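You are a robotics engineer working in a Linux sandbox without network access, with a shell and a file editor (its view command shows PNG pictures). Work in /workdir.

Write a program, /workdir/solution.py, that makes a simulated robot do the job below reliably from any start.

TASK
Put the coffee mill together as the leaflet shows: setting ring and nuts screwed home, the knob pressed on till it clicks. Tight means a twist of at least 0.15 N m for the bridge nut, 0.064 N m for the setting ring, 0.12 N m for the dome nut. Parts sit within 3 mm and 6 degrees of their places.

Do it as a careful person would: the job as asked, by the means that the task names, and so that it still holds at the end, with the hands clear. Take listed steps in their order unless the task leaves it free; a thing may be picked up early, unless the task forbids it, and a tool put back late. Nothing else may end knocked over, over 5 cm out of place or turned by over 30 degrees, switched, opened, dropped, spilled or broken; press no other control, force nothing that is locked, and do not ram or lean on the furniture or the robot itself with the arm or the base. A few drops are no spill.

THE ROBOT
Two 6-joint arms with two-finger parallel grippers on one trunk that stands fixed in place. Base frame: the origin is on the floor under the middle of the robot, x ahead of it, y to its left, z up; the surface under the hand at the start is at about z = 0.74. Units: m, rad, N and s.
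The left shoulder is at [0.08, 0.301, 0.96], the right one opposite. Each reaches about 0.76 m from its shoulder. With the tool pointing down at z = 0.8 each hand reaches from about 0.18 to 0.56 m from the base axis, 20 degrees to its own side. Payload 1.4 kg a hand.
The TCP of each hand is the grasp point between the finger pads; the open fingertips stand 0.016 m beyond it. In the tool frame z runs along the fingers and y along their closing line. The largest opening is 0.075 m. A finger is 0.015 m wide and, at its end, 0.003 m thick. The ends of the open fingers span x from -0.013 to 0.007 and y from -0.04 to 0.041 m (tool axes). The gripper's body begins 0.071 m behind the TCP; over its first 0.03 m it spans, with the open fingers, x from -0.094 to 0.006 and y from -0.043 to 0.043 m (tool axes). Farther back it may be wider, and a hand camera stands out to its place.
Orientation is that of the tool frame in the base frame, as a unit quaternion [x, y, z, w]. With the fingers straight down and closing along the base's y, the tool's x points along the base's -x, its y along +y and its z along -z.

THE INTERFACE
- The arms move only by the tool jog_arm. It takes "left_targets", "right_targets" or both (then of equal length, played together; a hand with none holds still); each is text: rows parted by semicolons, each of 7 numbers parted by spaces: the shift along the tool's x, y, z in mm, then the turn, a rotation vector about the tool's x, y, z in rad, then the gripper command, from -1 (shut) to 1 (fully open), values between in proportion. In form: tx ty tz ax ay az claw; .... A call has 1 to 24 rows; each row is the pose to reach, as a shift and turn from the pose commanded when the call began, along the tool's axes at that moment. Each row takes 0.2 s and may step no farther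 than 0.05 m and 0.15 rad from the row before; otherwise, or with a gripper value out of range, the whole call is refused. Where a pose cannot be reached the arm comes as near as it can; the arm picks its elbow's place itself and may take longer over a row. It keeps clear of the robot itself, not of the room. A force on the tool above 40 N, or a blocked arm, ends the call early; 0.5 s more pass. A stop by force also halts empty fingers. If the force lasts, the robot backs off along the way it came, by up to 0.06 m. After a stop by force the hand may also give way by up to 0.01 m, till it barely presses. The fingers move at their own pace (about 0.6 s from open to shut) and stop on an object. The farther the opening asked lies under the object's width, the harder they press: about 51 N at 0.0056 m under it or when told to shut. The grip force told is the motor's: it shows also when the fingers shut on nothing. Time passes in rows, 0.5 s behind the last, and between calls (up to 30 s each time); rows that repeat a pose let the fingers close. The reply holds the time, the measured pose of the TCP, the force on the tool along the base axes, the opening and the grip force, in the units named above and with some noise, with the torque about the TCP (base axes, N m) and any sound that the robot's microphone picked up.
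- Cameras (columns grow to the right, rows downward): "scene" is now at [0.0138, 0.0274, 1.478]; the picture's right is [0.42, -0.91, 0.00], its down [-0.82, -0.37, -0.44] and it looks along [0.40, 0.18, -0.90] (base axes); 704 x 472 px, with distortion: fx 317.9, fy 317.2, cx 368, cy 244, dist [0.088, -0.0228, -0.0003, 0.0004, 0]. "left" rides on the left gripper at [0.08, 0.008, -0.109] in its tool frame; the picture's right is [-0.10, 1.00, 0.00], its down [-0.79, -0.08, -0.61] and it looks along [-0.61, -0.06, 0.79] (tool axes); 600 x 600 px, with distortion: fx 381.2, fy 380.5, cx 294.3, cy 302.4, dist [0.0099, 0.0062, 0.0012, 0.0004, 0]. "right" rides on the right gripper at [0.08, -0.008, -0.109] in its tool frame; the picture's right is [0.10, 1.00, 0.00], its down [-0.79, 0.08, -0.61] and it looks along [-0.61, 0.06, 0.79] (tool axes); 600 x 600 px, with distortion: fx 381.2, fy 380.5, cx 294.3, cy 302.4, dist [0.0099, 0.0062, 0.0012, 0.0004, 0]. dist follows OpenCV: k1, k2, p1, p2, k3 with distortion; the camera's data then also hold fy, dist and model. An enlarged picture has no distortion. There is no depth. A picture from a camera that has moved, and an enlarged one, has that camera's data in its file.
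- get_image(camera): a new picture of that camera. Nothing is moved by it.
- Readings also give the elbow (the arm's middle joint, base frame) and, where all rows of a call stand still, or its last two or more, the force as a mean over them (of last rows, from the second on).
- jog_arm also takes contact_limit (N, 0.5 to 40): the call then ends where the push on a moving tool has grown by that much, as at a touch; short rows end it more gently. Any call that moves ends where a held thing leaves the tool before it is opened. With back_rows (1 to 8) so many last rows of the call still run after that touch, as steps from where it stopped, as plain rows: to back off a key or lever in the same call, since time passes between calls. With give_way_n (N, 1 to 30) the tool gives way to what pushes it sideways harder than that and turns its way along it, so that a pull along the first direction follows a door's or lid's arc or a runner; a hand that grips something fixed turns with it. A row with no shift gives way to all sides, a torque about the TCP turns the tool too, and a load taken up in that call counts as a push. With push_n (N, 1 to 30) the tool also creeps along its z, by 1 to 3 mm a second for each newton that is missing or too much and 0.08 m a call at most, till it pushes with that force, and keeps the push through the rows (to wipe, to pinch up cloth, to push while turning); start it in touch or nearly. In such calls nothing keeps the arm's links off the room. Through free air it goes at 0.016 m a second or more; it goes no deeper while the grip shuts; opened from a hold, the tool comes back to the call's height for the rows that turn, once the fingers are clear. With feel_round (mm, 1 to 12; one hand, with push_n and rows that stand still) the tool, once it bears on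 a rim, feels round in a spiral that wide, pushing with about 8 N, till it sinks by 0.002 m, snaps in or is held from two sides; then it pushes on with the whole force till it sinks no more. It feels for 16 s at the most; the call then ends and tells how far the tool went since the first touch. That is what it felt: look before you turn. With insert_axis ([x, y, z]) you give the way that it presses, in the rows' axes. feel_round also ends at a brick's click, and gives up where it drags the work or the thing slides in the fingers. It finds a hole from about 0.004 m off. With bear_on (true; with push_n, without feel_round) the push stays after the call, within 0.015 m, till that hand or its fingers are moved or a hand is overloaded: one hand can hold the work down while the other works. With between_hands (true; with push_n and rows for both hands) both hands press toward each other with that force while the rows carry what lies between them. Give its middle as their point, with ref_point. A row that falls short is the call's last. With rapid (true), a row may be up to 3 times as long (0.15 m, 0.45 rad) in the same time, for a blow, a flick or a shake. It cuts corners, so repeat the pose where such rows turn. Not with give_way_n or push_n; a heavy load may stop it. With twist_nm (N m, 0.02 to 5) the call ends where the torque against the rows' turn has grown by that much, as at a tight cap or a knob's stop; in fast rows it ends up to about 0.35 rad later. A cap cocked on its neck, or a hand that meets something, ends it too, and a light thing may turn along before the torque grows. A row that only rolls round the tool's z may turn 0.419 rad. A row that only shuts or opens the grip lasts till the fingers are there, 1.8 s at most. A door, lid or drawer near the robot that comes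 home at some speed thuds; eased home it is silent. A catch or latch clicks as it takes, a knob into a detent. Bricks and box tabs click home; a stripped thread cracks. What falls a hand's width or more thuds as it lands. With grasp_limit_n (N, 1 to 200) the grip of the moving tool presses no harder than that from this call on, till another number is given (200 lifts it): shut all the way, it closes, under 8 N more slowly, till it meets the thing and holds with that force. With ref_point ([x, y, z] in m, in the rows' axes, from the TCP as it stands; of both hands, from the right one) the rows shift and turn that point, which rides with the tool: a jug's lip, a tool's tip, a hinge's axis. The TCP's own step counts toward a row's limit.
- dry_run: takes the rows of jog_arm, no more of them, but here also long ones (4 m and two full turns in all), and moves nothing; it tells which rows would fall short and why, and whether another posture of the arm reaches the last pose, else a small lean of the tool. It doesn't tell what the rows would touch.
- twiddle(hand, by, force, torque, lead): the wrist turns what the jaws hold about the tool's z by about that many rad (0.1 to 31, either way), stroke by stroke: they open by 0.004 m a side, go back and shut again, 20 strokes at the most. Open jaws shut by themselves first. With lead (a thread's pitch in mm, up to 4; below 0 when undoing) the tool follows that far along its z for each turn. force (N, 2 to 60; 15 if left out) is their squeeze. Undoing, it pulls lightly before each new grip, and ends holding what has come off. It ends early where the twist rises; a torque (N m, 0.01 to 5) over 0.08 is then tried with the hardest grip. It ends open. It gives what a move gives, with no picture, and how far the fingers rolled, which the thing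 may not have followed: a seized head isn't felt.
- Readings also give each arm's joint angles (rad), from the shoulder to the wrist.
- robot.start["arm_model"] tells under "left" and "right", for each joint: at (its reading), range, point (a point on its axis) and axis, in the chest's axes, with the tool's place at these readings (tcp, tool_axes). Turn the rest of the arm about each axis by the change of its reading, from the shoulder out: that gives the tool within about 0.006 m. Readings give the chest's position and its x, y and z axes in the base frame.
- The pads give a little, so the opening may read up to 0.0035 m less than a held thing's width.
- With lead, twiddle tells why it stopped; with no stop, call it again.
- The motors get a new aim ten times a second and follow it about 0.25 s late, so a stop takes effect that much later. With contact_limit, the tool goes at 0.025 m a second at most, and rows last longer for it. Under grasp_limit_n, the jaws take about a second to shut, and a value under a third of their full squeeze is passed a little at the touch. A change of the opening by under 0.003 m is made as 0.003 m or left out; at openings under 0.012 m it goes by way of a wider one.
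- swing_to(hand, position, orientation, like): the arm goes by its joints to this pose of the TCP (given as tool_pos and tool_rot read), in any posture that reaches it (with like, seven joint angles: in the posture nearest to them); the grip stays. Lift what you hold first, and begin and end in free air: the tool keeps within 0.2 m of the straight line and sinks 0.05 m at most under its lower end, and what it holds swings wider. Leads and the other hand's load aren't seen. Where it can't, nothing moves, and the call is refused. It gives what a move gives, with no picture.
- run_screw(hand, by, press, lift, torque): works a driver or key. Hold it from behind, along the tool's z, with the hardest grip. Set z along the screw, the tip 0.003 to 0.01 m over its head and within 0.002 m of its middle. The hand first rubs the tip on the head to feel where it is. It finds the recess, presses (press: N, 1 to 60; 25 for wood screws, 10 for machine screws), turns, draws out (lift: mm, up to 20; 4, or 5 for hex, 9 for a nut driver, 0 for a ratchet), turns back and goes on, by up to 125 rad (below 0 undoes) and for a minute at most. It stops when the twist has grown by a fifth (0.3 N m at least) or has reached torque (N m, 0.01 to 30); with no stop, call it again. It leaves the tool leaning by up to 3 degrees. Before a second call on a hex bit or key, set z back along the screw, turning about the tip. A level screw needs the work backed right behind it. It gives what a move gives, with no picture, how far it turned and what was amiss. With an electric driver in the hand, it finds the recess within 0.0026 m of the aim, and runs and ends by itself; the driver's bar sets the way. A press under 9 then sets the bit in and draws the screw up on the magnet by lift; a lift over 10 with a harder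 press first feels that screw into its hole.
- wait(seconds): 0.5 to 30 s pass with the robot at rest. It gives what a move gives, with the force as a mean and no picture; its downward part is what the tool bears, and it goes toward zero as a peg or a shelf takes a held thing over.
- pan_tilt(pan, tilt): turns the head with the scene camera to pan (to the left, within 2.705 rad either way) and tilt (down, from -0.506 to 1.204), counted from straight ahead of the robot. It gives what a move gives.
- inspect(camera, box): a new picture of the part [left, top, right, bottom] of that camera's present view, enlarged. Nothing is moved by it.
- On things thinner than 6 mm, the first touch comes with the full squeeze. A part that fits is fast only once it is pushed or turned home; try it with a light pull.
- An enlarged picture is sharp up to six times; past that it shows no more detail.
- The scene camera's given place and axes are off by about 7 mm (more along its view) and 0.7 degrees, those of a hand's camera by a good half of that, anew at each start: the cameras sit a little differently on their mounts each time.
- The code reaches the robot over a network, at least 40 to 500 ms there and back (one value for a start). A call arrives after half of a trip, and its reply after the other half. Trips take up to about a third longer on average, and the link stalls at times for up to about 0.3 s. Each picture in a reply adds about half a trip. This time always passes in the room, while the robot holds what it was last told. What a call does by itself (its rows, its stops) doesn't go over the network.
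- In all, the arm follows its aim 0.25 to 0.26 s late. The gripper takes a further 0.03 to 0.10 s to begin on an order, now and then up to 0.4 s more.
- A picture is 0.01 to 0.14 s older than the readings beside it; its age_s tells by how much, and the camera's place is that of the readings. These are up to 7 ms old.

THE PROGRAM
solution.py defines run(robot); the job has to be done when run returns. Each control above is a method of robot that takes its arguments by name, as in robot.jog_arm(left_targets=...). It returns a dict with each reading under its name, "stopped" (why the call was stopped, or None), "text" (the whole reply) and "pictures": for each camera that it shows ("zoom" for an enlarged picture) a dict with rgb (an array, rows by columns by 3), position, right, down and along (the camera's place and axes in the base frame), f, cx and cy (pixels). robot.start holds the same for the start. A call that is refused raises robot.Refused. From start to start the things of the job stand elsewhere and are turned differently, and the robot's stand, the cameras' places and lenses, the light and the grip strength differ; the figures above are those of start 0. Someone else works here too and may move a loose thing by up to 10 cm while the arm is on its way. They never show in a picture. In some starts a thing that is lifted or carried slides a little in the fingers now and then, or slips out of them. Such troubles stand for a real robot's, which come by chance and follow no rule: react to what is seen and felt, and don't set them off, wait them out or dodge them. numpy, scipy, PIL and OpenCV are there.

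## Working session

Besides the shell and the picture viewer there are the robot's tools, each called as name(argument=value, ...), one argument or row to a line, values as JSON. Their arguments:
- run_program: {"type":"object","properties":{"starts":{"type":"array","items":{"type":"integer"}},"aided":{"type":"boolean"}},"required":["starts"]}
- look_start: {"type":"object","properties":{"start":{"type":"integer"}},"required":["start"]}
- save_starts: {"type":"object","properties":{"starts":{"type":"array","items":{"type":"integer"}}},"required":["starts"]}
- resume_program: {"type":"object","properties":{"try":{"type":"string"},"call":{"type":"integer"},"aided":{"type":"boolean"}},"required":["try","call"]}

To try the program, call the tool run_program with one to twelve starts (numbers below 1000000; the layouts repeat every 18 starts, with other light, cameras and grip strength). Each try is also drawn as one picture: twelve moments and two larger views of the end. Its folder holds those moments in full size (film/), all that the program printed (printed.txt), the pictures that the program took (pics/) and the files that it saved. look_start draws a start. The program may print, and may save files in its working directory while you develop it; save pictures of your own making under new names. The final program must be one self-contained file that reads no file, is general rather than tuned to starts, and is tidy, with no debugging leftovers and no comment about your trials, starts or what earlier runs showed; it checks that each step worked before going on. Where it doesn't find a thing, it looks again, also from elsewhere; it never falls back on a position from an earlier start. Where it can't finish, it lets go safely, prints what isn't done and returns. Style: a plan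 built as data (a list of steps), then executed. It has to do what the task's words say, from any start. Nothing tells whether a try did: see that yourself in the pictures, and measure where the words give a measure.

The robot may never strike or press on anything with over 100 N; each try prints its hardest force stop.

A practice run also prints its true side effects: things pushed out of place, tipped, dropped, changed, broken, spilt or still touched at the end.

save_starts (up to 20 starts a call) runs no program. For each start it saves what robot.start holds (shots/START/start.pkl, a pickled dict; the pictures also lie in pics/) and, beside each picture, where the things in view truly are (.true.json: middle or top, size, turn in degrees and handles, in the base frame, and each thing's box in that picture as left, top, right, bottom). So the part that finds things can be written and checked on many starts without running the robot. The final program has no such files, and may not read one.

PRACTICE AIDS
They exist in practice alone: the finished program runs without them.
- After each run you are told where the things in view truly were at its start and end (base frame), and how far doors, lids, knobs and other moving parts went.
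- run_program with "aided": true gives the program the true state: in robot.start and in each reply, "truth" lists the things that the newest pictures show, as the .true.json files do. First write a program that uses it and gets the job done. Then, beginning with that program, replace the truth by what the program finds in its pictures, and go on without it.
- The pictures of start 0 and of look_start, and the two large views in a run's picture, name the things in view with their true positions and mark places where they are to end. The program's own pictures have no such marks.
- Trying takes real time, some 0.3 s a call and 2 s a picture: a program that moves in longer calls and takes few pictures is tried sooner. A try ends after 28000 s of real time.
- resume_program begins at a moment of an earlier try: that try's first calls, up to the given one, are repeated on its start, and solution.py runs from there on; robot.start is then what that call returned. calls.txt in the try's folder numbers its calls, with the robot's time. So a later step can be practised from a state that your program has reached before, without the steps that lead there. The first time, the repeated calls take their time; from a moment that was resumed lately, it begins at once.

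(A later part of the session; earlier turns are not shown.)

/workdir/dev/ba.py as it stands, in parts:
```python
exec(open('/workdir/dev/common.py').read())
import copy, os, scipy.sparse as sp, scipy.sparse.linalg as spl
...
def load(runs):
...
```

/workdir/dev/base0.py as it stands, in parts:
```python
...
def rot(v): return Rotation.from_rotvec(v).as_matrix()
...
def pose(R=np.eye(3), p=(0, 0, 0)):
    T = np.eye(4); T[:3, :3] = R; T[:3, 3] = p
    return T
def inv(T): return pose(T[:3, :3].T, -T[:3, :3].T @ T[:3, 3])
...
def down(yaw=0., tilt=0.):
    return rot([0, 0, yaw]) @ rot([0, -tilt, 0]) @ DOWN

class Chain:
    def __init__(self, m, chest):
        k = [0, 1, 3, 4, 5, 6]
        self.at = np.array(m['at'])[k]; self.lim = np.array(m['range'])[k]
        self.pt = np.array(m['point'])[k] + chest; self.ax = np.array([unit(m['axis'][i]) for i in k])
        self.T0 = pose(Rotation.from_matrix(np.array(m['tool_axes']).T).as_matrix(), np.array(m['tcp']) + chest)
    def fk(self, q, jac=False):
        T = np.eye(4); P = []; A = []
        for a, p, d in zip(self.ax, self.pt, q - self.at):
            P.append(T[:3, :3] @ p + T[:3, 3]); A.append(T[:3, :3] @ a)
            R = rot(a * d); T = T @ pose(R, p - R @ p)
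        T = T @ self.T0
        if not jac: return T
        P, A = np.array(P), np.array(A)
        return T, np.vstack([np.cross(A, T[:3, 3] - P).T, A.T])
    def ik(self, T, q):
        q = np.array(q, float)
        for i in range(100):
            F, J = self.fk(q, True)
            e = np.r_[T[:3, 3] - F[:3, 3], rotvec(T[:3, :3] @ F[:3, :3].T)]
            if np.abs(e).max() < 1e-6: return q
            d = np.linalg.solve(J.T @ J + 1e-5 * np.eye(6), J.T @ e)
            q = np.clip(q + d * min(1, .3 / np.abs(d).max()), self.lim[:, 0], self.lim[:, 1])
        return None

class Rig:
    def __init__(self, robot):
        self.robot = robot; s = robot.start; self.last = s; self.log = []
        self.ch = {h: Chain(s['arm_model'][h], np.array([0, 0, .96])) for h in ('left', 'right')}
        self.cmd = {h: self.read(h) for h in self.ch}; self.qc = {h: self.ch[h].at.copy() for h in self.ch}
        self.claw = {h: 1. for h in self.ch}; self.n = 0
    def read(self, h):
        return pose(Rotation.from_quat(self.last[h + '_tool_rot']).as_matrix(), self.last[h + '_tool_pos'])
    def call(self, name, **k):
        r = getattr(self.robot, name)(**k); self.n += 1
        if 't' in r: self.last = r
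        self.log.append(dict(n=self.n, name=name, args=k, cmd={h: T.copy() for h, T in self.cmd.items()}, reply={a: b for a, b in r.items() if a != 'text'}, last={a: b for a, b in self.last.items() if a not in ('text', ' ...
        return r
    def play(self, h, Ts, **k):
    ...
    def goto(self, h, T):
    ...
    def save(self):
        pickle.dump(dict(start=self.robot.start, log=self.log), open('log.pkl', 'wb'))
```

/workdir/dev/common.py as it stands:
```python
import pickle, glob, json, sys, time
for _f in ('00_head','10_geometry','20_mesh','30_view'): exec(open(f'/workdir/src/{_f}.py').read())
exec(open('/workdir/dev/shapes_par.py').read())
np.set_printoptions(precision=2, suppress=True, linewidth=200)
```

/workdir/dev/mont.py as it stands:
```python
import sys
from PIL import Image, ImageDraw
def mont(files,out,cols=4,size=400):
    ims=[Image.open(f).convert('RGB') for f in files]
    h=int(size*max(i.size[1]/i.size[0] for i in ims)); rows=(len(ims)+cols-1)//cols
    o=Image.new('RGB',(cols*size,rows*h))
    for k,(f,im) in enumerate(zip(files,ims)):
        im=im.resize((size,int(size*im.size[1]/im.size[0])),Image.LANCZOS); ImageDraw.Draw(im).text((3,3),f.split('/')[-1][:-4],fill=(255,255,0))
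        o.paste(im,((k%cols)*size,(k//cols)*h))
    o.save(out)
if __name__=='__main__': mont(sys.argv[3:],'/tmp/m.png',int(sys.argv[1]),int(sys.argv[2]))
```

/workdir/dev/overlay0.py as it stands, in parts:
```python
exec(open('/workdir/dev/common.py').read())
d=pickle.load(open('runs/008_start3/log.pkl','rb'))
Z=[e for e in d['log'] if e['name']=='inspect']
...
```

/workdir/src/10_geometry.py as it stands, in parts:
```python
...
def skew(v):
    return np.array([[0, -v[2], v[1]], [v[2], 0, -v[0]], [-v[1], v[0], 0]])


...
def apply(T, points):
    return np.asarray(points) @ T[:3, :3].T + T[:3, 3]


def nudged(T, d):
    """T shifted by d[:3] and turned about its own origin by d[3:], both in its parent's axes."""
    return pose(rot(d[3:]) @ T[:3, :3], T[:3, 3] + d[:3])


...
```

View /tmp/m.png

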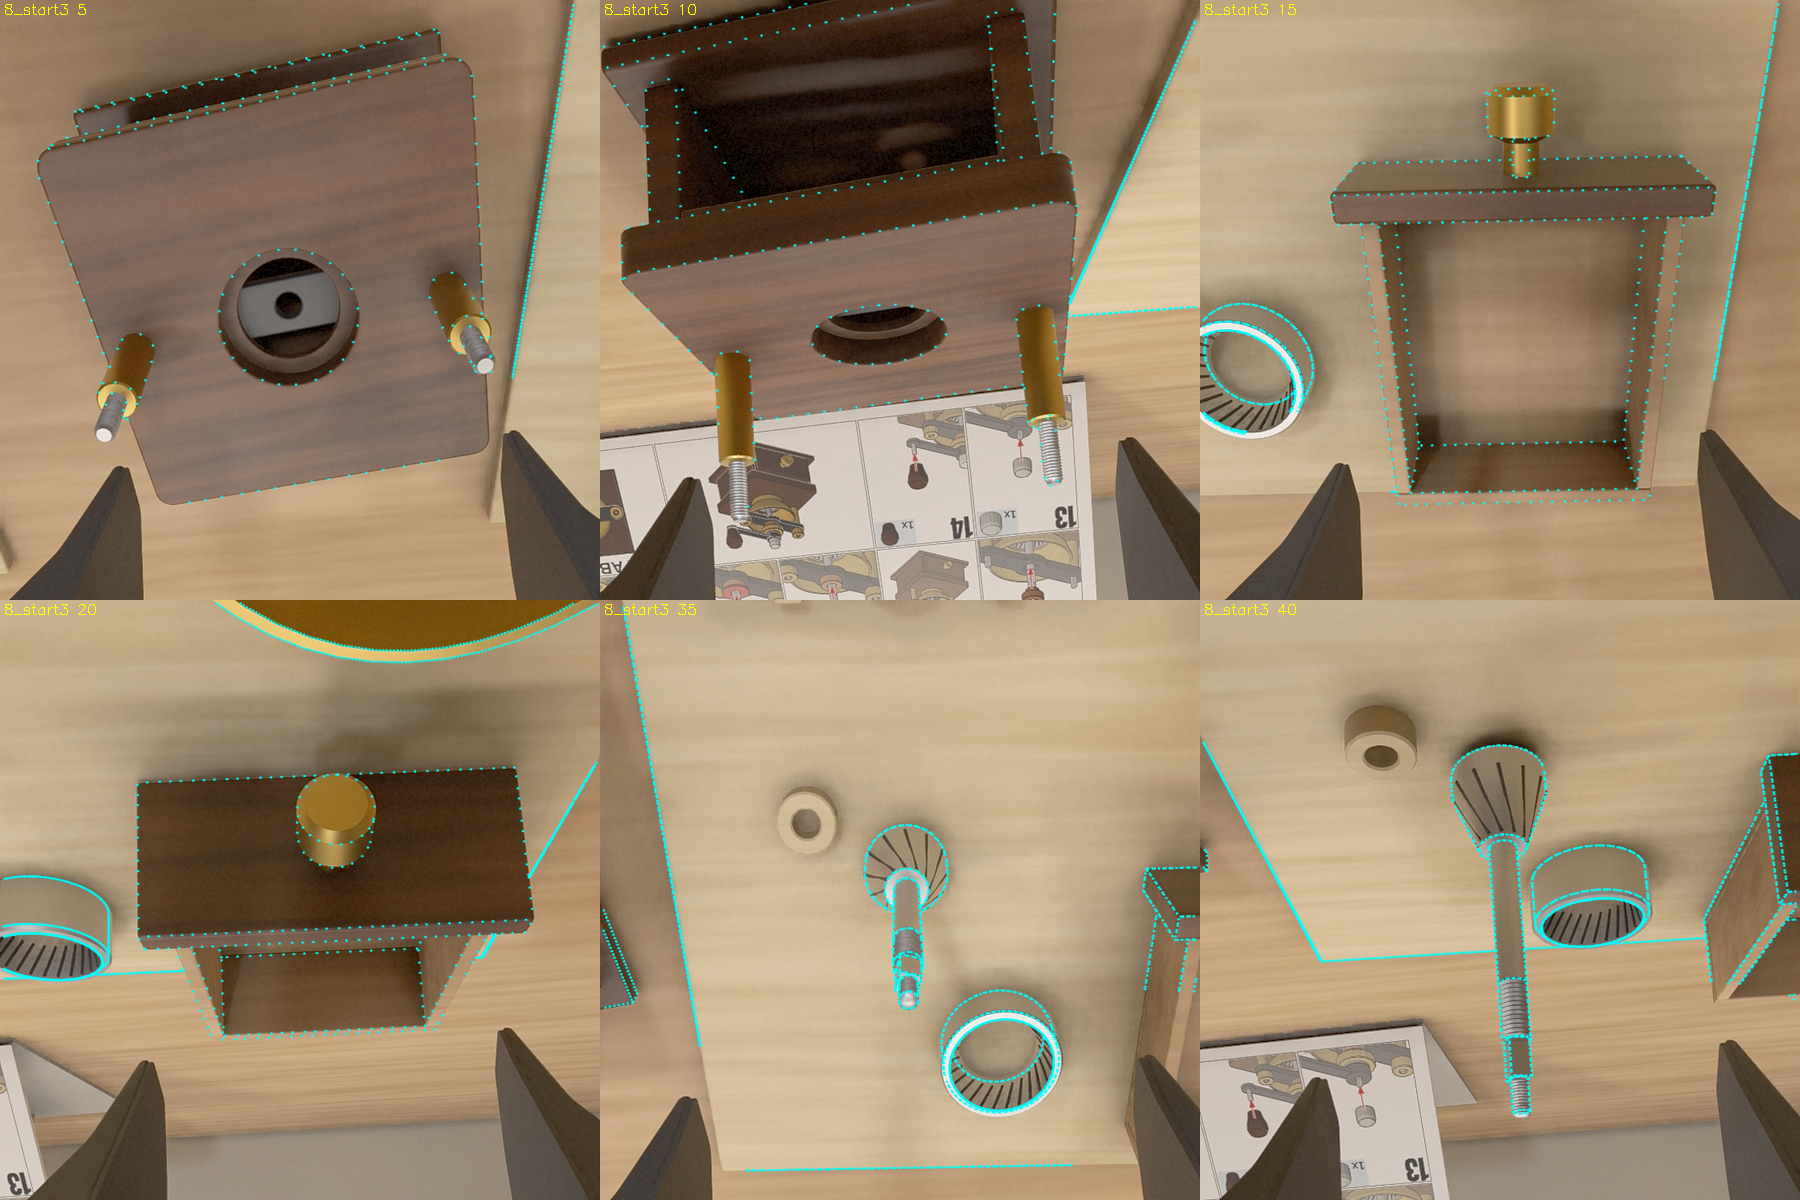

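```bash
cd /workdir && cat > /tmp/r3.py <<'EOF'
exec(open('/workdir/dev/ba.py').read())
_s=open('dev/base0.py').read(); exec(_s[_s.index('class Chain'):_s.index('class Rig')])
from scipy.optimize import least_squares
bodies,st=pickle.load(open('/tmp/ba2.pkl','rb'))
G={}
for s in st:
    if s['sd'][:3].max()<.0007 and s['in']/s['all']>.55: G.setdefault((s['run'],s['h']),[]).append(s)
for (run,h),S in G.items():
    ch=Chain(S[0]['model'],np.array([0,0,.96]))
    for s in S:
        L=s['last']; T=pose(Rotation.from_quat(L[h+'_tool_rot']).as_matrix(),L[h+'_tool_pos']); s['tool']=T; s['X']=inv(T)@s['told']
    X=S[0]['X']; X=nudged(X,np.mean([gap(X,s['X']) for s in S],0))
    for s in S:
        s['q']=ch.ik(s['told']@inv(X),np.array(s['last'][h+'_joint angles'])[[0,1,3,4,5,6]]); s['qt']=ch.ik(s['T']@inv(X),s['q']); s['qc']=ch.ik(s['cmd'],s['q'])
        s['Xm']=X; s['ch']=ch
    if run in('006_start3','006_start21','008_start3') and h=='left' or run=='006_start3':
        print(run,h)
        for s in S:
            d=gap(s['told']@inv(X),s['T']@inv(X))
            print(' q',s['q'],'tcp',(d[:3]*1e3).round(1),np.degrees(d[3:]).round(1),'dq',((s['qt']-s['q'])*1e3).round(0),'c-q',((s['qc']-s['q'])*1e3).round(0) if s['qc'] is not None else '')
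for S in G.values():
    for s in S: s.pop('pics'); s.pop('ch')
pickle.dump(G,open('/tmp/G.pkl','wb'))
EOF
python3 /tmp/r3.py
```

```text
006_start3 left
 q [0.01 0.05 1.75 1.42 1.78 0.46] tcp [-1.3 -6.5  5. ] [-0.1  1.   0.5] dq [ 21.  14. -30.  40.  -4.  30.] c-q [ -4. -12.   8.   8.   7.  -1.]
 q [-0.37  0.09  1.87  1.2   1.41  0.77] tcp [ 0.8 -5.5  6.3] [-0.6  1.1  0.3] dq [ 16.  10. -32.  41.  -4.  22.] c-q [ -6. -13.  16.  -3.  -9.   8.]
 q [ 0.37 -0.08  1.97  1.08  1.76 -0.27] tcp [-8.7  2.3  3.5] [0.7 1.1 0.9] dq [  6. -10.  -3.  40.   8.  21.] c-q [  1. -11.  12.  -8.   2.  -9.]
 q [0.28 0.68 1.07 1.44 1.76 0.9 ] tcp [-1.1 -3.6  5.3] [0.4 1.  0.7] dq [  8.  26. -62.  58.   0.  21.] c-q [ 5. 15. -0. 10.  4. 11.]
 q [ 0.2  -0.06  2.11  0.65  1.43  0.15] tcp [-8.9  0.   1.8] [0.5 1.6 0.5] dq [  9. -12.  -4.  43.  11.  15.] c-q [ -2. -11.  12.  -8.  -9.  -9.]
 q [-0.24  0.18  1.92  1.19  1.19 -1.62] tcp [-4.1  4.8  4.6] [0.2 1.1 0.3] dq [-14.   0. -18.  37.  10.  -7.] c-q [ -4.  10. -12.   9.  -8.  -7.]
 q [ 0.2  -0.3   2.04  1.01  1.31 -0.7 ] tcp [-8.9  6.2  0.5] [0.7 1.4 0.7] dq [-12. -13.   1.  41.   7.  -3.] c-q [ 6. -8.  9. -5.  5.  8.]
 q [ 0.22 -0.08  1.85  0.91  1.58  0.02] tcp [-9.4  0.7  1. ] [0.4 1.5 0.7] dq [  7. -11.  -1.  39.   9.  17.] c-q [ 5.  5. -6. -9.  7. 13.]
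 q [0.28 0.16 1.65 1.22 1.73 1.69] tcp [ 0.9 -2.1  4.6] [0.4 1.1 0.7] dq [  7.  25. -50.  48.   3.  18.] c-q [  4.   7. -11.   8.   4.  10.]
 q [ 0.22  0.55  1.34  1.1   1.09 -0.92] tcp [-6.5  7.2  3.4] [1.1 1.6 0.4] dq [ -8.  -3. -12.  49.  13.  -4.] c-q [ -8.  14.  -9.   2. -16. -13.]
006_start3 right
 q [ 0.56  0.37  1.34  1.06  1.3  -0.37] tcp [0.3 1.1 5.3] [-1.9 -4.4  3.2] dq [ 28. -31.  24. -26.  53. -54.] c-q [  3.  21. -22.   1. -11.  -7.]
 q [0.54 0.11 2.01 1.21 1.84 2.04] tcp [-2.2 10.1  5.1] [-0.6 -1.1  4.8] dq [ 51.  -8. -13.   1.  25. -30.] c-q [-4. -8.  7.  4.  4.  4.]
 q [ 0.46 -0.13  2.25  0.78  1.72 -0.36] tcp [-0.8  2.7  8.8] [-2.2 -2.7  4.1] dq [ 49. -43.  12.   0.  48. -36.] c-q [ -5. -11.   5.  -2. -11. -10.]
 q [ 0.58  0.5   1.3   1.45  1.43 -0.65] tcp [4.5 4.2 3.7] [-0.3 -3.5  4.6] dq [ 29. -23.  11. -30.  43. -49.] c-q [  4.  13.  -7.   4. -11. -11.]
 q [ 0.24  0.24  1.61  1.22  1.36 -0.75] tcp [2.  0.7 5.7] [-1.8 -3.3  4.5] dq [ 27. -34.  17. -20.  39. -57.] c-q [-4. -8.  8. -7. -9. -7.]
 q [ 0.27  0.34  1.65  1.08  1.49 -1.19] tcp [2.7 1.5 7.8] [-1.4 -2.9  4.2] dq [ 20. -38.  25. -25.  33. -57.] c-q [ 5. 11.  5. -5.  7. -8.]
 q [0.96 0.62 0.99 1.38 2.04 0.97] tcp [-8.3  8.4  5.3] [-2.4 -2.   4. ] dq [ 47.  12. -31.  18.  48. -35.] c-q [-4.  9. -4. -1.  5.  9.]
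 q [ 0.36  0.72  1.1   1.43  1.43 -0.81] tcp [4.5 2.  3.5] [-0.5 -3.1  4.7] dq [ 20. -33.  34. -40.  34. -61.] c-q [  1.  18. -19.  15.  10.   8.]
 q [ 0.5   0.19  1.84  1.07  1.34 -1.03] tcp [4.  2.3 5.7] [-0.8 -3.8  4.2] dq [ 28. -32.  14. -22.  43. -49.] c-q [  3. -14.  12.  -1. -14. -10.]
006_start21 left
 q [0.   0.05 1.75 1.43 1.78 0.46] tcp [3.7 2.3 2.5] [-0.1  0.6  0.8] dq [-12.  25. -34.  20.  -2.   1.] c-q [  3. -10.  13.  -2.   6.  -1.]
 q [-0.37  0.09  1.87  1.19  1.41  0.76] tcp [0.4 3.5 1.2] [-0.5  0.8  0.8] dq [-14.  18. -21.  20.  -3.  -1.] c-q [ -1. -13.  11.   3. -11.  11.]
 q [ 0.37 -0.08  1.97  1.08  1.76 -0.26] tcp [1.5 2.1 1.9] [0.2 0.9 1.1] dq [-12.  20. -26.  24.  -1.   7.] c-q [  1. -17.  12.  -8.   7. -14.]
 q [0.28 0.68 1.07 1.44 1.76 0.9 ] tcp [3.4 5.7 3.3] [0.4 0.4 0.9] dq [-14.  22. -48.  36.   5.   3.] c-q [ 3. 14.  3.  9.  3.  5.]
 q [ 0.21 -0.07  2.12  0.64  1.43  0.15] tcp [1.2 3.6 0.8] [0.1 1.3 0.8] dq [-14.  19. -27.  31.  -3.   1.] c-q [-6. -4.  3. -1. -8. -8.]
 q [-0.23  0.17  1.93  1.18  1.19 -1.62] tcp [ 2.1 -3.4  3.7] [-0.2  1.3  0.6] dq [ 13.  19. -35.  30.  -1.  25.] c-q [ -7.  11. -18.  18.  -8. -10.]
 q [ 0.21 -0.31  2.04  1.01  1.31 -0.68] tcp [0.6 1.9 1.5] [0.2 1.5 0.9] dq [ -9.  24. -28.  28.   0.   8.] c-q [-5. -5.  9. -6.  3. -5.]
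 q [ 0.23 -0.08  1.85  0.92  1.58  0.03] tcp [0.8 4.  1.4] [-0.1  1.2  0.9] dq [-16.  17. -27.  29.  -6.   2.] c-q [  0.   5.  -5. -16.   3.   4.]
 q [0.28 0.15 1.66 1.22 1.73 1.69] tcp [-2.1  7.9  1.8] [0.6 0.8 1. ] dq [-17.  -2.  -7.  25.   6.  -1.] c-q [  5.  13. -17.   8.   6.   6.]
 q [ 0.21  0.55  1.34  1.11  1.08 -0.92] tcp [1.  0.1 2.6] [0.6 1.9 0.6] dq [  1.  35. -65.  59.   5.  12.] c-q [ -5.  16. -12.  -2.  -9.  -9.]
008_start3 left
 q [0.54 0.47 1.42 1.23 1.57 0.54] tcp [-3.3  1.5  5.5] [1.3 1.1 0.8] dq [  4.  11. -35.  53.  10.  17.] c-q [ 3.  8. 11. -7.  0.  3.]
 q [ 1.13 -0.23  2.4   0.59  2.23  1.01] tcp [-3.6  4.5 -1.8] [1.5 0.3 0.5] dq [11.  8. -5. 36. 13. 21.] c-q [ 4.  7.  6. -0. 10.  2.]
 q [-0.22  0.63  1.4   1.09  1.59 -0.21] tcp [-5.2 -5.4  6.4] [-0.3  1.2  0.6] dq [ 8. -8. -9. 40. -1. 19.] c-q [ -6.  16.   8.  -6. -15. -11.]
 q [-0.4  -0.05  2.59 -0.11  1.31 -0.3 ] tcp [-7.5 -6.7 -2.2] [-1.1  1.6  0.6] dq [ 12. -18.   9.  35.   9.  23.] c-q [ -1.  14.  15. -22.  -7.  -3.]
 q [0.   0.65 1.39 1.08 1.56 0.  ] tcp [-4.  -5.1 11. ] [1.5 2.2 0.7] dq [ 21.  15. -62.  86.  25.  32.] c-q [ 1. 13.  8. -6.  6.  4.]
 q [-0.5   0.05  2.35  0.4   0.89 -1.09] tcp [-8.2 -1.7 -0.7] [-0.8  1.6  0.5] dq [ -8. -10.   5.  34.   2.   2.] c-q [  2.  15.   9. -12.  -5.   3.]
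 q [0.09 0.31 1.65 1.16 1.57 0.08] tcp [-5.6 -1.6  6.8] [0.2 1.3 0.7] dq [  5.  -4. -18.  44.   2.  17.] c-q [-0. 10. 10. -7.  3.  3.]
 q [ 0.17 -0.48  2.75  0.12  1.69  0.13] tcp [-8.  -1.7 -2.6] [0.  1.6 0.4] dq [ 17. -13.   1.  42.  13.  21.] c-q [ 8.  8.  9. -8.  6.  7.]
 q [-0.41  0.12  2.11  0.9   1.58 -0.4 ] tcp [-4.5 -6.7  5.6] [-0.7  1.1  0.5] dq [ 13. -12.  -7.  42.  -3.  22.] c-q [ -5.  12.  11. -10.  -9.  -6.]
 q [0.09 0.1  2.19 0.83 1.57 0.09] tcp [-4.9 -1.7  6.4] [0.3 1.3 0.8] dq [  8.  -7. -17.  47.   4.  21.] c-q [ 5. 21.  5. -7.  6.  9.]
 q [ 0.41 -0.84  2.4   1.    1.89  0.38] tcp [-7.5 -0.6 -1.2] [0.3 0.9 0.6] dq [38. -6. -3. 40. 25. 43.] c-q [  61. -134.  643. -588.   58.   58.]
 q [ 0.31 -0.39  2.05  1.03  1.76  0.3 ] tcp [-8.4 -2.1  0.6] [0.5 1.3 0.5] dq [25. -3. -7. 40. 15. 31.] c-q [ 262.  373.  334. -259. -185.  277.]Traceback (most recent call last):
  File "/tmp/r3.py", line 20, in <module>
    print(' q',s['q'],'tcp',(d[:3]*1e3).round(1),np.degrees(d[3:]).round(1),'dq',((s['qt']-s['q'])*1e3).round(0),'c-q',((s['qc']-s['q'])*1e3).round(0) if s['qc'] is not None else '')
                                                                                   ~~~~~~~^~~~~~~
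TypeError: unsupported operand type(s) for -: 'NoneType' and 'float'
```

```bash
cd /workdir && sed -i '/if run in(.006_start3/,/^            print/d' /tmp/r3.py && python3 /tmp/r3.py && cat > /tmp/r4.py <<'EOF'
exec(open('/workdir/dev/common.py').read())
_s=open('dev/base0.py').read(); exec(_s[_s.index('class Chain'):_s.index('class Rig')])
G=pickle.load(open('/tmp/G.pkl','rb'))
def grav(ch,q):
    # gravity torque per joint from rough link masses
    T=np.eye(4);P=[];A=[];Ts=[]
    for a,p,d in zip(ch.ax,ch.pt,q-ch.at):
        P.append(apply(T,p));A.append(T[:3,:3]@a);R=rot(a*d);T=T@pose(R,p-R@p)
    F=T@ch.T0
    M=[(1,(P[1]+P[2])/2,1.47),(2,(P[2]+P[3])/2,.98),(3,P[4],.47),(4,P[5],.4),(5,apply(F,[-.035,0,-.09]),.8)]
    return np.array([sum(A[j]@np.cross(c-P[j],[0,0,-9.81*m]) for k,c,m in M if k>=j) for j in range(6)])
def design(s,ch,kind):
    F,J=ch.fk(s['q'],True); R=F[:3,:3]; g=grav(ch,s['q'])
    cols=[];sd=[]
    Xt=np.zeros((6,6)); Xt[:3,:3]=R; Xt[3:,3:]=R
    cols.append(Xt); sd+=[.01]*3+[.05]*3
    if 'o' in kind: cols.append(J); sd+=[.03]*6
    if 'g' in kind: cols.append((J*g)[:,1:5]); sd+=[.005,.005,.02,.02]
    if 's' in kind: cols.append((J*np.tanh(g/.15))[:,3:]); sd+=[.02]*3
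    if 'b' in kind:
        e=np.zeros(6) if s['qc'] is None or np.abs(s['qc']-s['q']).max()>.03 else np.clip((s['qc']-s['q'])/np.array([3,8,8,6,6,6])*1e3,-1,1)
        cols.append(J*e); sd+=[.005]*6
    if 'l' in kind: cols.append(J*(s['q']-[0,.2,1.8,1,1.57,0])); sd+=[.01]*6
    if 'w' in kind:
        W=np.eye(6); W[:3,3:]=-skew(F[:3,3]-ch.pt[0]); cols.append(W); sd+=[.003]*3+[.01]*3
    return np.hstack(cols),np.array(sd)
for kind in ('','o','og','ow','ogw','ogb','ogs','ogl','ogbsw','ogbslw'):
    out=[]
    for (run,h),S in G.items():
        if len(S)<9: continue
        ch=Chain(S[0]['model'],np.array([0,0,.96])); X=S[0]['Xm']
        D=[design(s,ch,kind) for s in S]; sd=D[0][1]; y=[gap(s['told']@inv(X),s['T']@inv(X)) for s in S]
        w=1/np.array([.0005]*3+[.002]*3)
        def fit(I):
            A=np.vstack([D[i][0]*w[:,None] for i in I]); b=np.concatenate([y[i]*w for i in I])
            return np.linalg.solve(A.T@A+np.diag(1/sd**2),A.T@b)
        r=np.array([y[i]-D[i][0]@fit([j for j in range(len(S)) if j!=i]) for i in range(len(S))])
        out.append(np.sqrt((r**2).mean(0)))
        if kind in('ogbsw',): x=fit(range(len(S)))*1e3; print(run[2:],h[0],len(S),'X',x[:6].round(0),'o',x[6:12].round(0),'g',x[12:16].round(1),'s',x[16:19].round(0),'b',x[19:25].round(1))
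    m=np.median(out,0); print(kind,'LOO rms',m[:3]*1e3,np.degrees(m[3:]))
EOF
python3 /tmp/r4.py
```

```text
 LOO rms [1.97 2.5  1.87] [1.01 0.86 0.28]
o LOO rms [1.92 1.94 1.32] [0.32 0.36 0.18]
og LOO rms [1.67 1.96 0.75] [0.37 0.35 0.17]
ow LOO rms [1.03 1.06 0.6 ] [0.22 0.24 0.15]
ogw LOO rms [0.82 0.81 0.48] [0.18 0.19 0.15]
ogb LOO rms [1.6  1.96 0.95] [0.34 0.39 0.14]
ogs LOO rms [1.58 1.92 0.74] [0.37 0.35 0.16]
ogl LOO rms [1.66 1.77 0.79] [0.35 0.34 0.18]
6_start3 l 10 X [ 4. -4. -7.  0.  5. -7.] o [ 0.  3.  8. 12.  4.  4.] g [0.5 0.3 5.4 1.4] s [4. 2. 7.] b [-2.5 -0.4  0.1  0.9 -0.7 -1.2]
6_start3 r 9 X [  1.  -2.  -6.   6.  -1. -51.] o [ 10.   2.  11. -33.  30. -19.] g [ 1.2 -1.5  5.  -3. ] s [3. 4. 5.] b [-2.5 -0.7  0.  -0.1 -0.7 -1. ]
6_start21 l 10 X [ -4.   1.  -2.   4.  -2. -13.] o [ 1. -3.  6. 15.  5.  4.] g [ 1.   1.   3.4 -2.9] s [ 4.  6. 10.] b [-1.7 -1.6 -0.9 -0.9  1.5 -0.8]
6_start21 r 10 X [  1.  -2.  -4. -10.  -0. -52.] o [  9.   3.   9. -31.  31. -19.] g [ 1.2 -1.4  4.9 -0.9] s [2. 3. 2.] b [-2.  -1.1 -0.1  0.  -1.  -1.6]
6_start39 l 10 X [  1.   2.   1.  -3.  -3. -12.] o [ 2.  3.  4. 13.  2.  4.] g [0.6 1.1 4.  4.4] s [ 3.  2. 10.] b [-2.7 -1.3 -1.  -0.6 -0.8 -1.5]
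8_start3 l 14 X [ 4. -3. -7. -0.  7. -9.] o [ 2. -5. 22. 28.  3.  4.] g [ 1.  -3.1  7.3  6.6] s [-3.  3. 21.] b [ 0.8 -3.4  3.6  1.2  3.   1.9]
8_start3 r 10 X [  0.  -3.  -6.   4.  -2. -52.] o [  9.   2.   4.  -5.  31. -20.] g [ 1.1 -2.   7.  23.7] s [-17.  -4.  -0.] b [-1.6  0.1 -0.3 -0.8 -2.6 -0.4]
8_start26 l 13 X [ -0.  -4.  -2.  -1.   1. -36.] o [-3. -2.  1. 47. -4. 15.] g [  1.2  -0.6   3.7 -30.3] s [ 2. 11.  4.] b [-5.7 -3.3  2.4  0.7 -2.1 -3.2]
8_start26 r 17 X [ -1.  -0.  -6.  -7.   2. -35.] o [ -4.  -3.  -5. -48.   5. -13.] g [ 1.5  1.7  3.3 13. ] s [12.  3. -2.] b [-0.2  3.4 -3.8 -3.9  0.1  0.1]
ogbsw LOO rms [0.54 0.74 0.55] [0.12 0.18 0.13]
ogbslw LOO rms [0.59 0.93 0.5 ] [0.12 0.18 0.14]
```

```bash
cd /workdir
cat > dev/exp3.py <<'EOF'

def run(robot):
    g = Rig(robot); rng = np.random.default_rng(1)
    X = {h: inv(g.read(h)) @ pose(np.array([robot.start['pictures'][h][k] for k in ('right', 'down', 'along')]).T, robot.start['pictures'][h]['position']) for h in g.ch}
    def zoom(h, pt, w):
        r = g.call('get_image', camera=h); p = r['pictures'][h]; v = pt - p['position']; z = v @ p['along']
        c = np.clip([p['cx'] + p['f'] * v @ p['right'] / z, p['cy'] + p['f'] * v @ p['down'] / z], w, 600 - w)
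        g.call('inspect', camera=h, box=[int(c[0] - w), int(c[1] - w), int(c[0] + w), int(c[1] + w)])
    g.goto('right', pose(down(1.57, 1.2), [.36, -.12, .97]))
    for yaw, claw in ((0, 1), (0, -1), (-1.57, -1), (-1.57, 1), (1.57, 1), (1.57, -1), (.8, 1), (-.8, 1)):
        g.claw['left'] = claw
        g.goto('left', pose(down(yaw), [.36, .10, .93])); g.play('left', [g.cmd['left']] * 4)
        zoom('right', np.array([.36, .1, .96]), 110)
        if yaw == 0: g.call('get_image', camera='left'); g.call('inspect', camera='left', box=[170, 200, 430, 460])
    g.goto('right', pose(down(-.3), [.3, -.35, .97]))
    g.goto('left', pose(down(-.5), [.36, .10, .91]))
    c = g.ch['left']; q = g.qc['left'].copy(); d = np.array([3, 9, 9, 8, 7, 7]) * 1e-3
    for k in range(70):
        q1 = g.qc['left'] + rng.uniform(-1, 1, 6) * d * 2.2
        n = 1 if k < 35 else 3
        g.play('left', [c.fk(q + (q1 - q) * (i + 1) / n) for i in range(n)]); q = q1
        if k % 7 == 0: g.call('wait', seconds=1)
    g.save()
EOF
cat dev/base0.py dev/exp3.py > solution.py
```

```text
(no output)
```

run_program(
  starts=[3],
)

```text
start 3: the program ran to its end; ended at 139 s after 119 calls; force stops 0; side effects: none; picture: runs/009_start3/film.png
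truly, at the start (base frame, m): mill case middle [0.362, 0.096, 0.804], turned -84.0 degrees; grounds drawer middle [0.429, 0.395, 0.772], turned -94.0 degrees; ring burr middle [0.446, 0.298, 0.759], turned -78.0 degrees; burr spindle middle [0.377, 0.269, 0.802], turned -108.0 degrees; mill funnel middle [0.278, 0.413, 0.768], turned -94.0 degrees; bearing bridge middle [0.286, 0.274, 0.763], turned -94.0 degrees; spindle bush middle [0.494, -0.133, 0.757], turned 25.0 degrees; thrust washer middle [0.447, -0.186, 0.76], turned -90.0 degrees; lock washer middle [0.359, -0.108, 0.76], turned -90.0 degrees; mill crank middle [0.359, -0.225, 0.772], turned -90.0 degrees; bridge nut middle [0.212, 0.175, 0.745], turned -21.0 degrees; setting ring middle [0.553, -0.252, 0.744], turned 69.0 degrees; dome nut middle [0.222, -0.197, 0.758], turned 149.0 degrees; crank knob middle [0.267, -0.24, 0.767], turned -90.0 degrees; crank parts board middle [0.355, -0.2, 0.752], turned -90.0 degrees; burr parts board middle [0.356, 0.332, 0.749], turned -94.0 degrees
truly, at the end (base frame, m): mill case middle [0.362, 0.096, 0.804], turned -84.0 degrees; grounds drawer middle [0.429, 0.395, 0.772], turned -94.0 degrees; ring burr middle [0.446, 0.298, 0.759], turned -78.0 degrees; burr spindle middle [0.377, 0.269, 0.802], turned -108.0 degrees; mill funnel middle [0.278, 0.413, 0.768], turned -94.0 degrees; bearing bridge middle [0.286, 0.274, 0.763], turned -94.0 degrees; spindle bush middle [0.494, -0.133, 0.757], turned 25.0 degrees; thrust washer middle [0.447, -0.186, 0.76], turned -90.0 degrees; lock washer middle [0.359, -0.108, 0.76], turned -90.0 degrees; mill crank middle [0.359, -0.225, 0.772], turned -90.0 degrees; bridge nut middle [0.207, 0.473, 0.749], turned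 85.0 degrees; bridge nut middle [0.212, 0.175, 0.745], turned -21.0 degrees; setting ring middle [0.553, -0.252, 0.744], turned 69.0 degrees; dome nut middle [0.222, -0.197, 0.758], turned 149.0 degrees; crank knob middle [0.267, -0.24, 0.767], turned -90.0 degrees; crank parts board middle [0.355, -0.2, 0.752], turned -90.0 degrees
```

```bash
cd /workdir; Z=($(ls runs/009_start3/pics/*_zoom.png)); R=($(ls runs/009_start3/pics/*_right.png)); python3 dev/mont.py 4 480 ${Z[0]} ${Z[2]} ${Z[4]} ${Z[5]} ${Z[6]} ${Z[7]} ${Z[8]} ${Z[9]} ${Z[1]} ${Z[3]} ${R[1]} ${R[5]}
```

```text
(no output)
```

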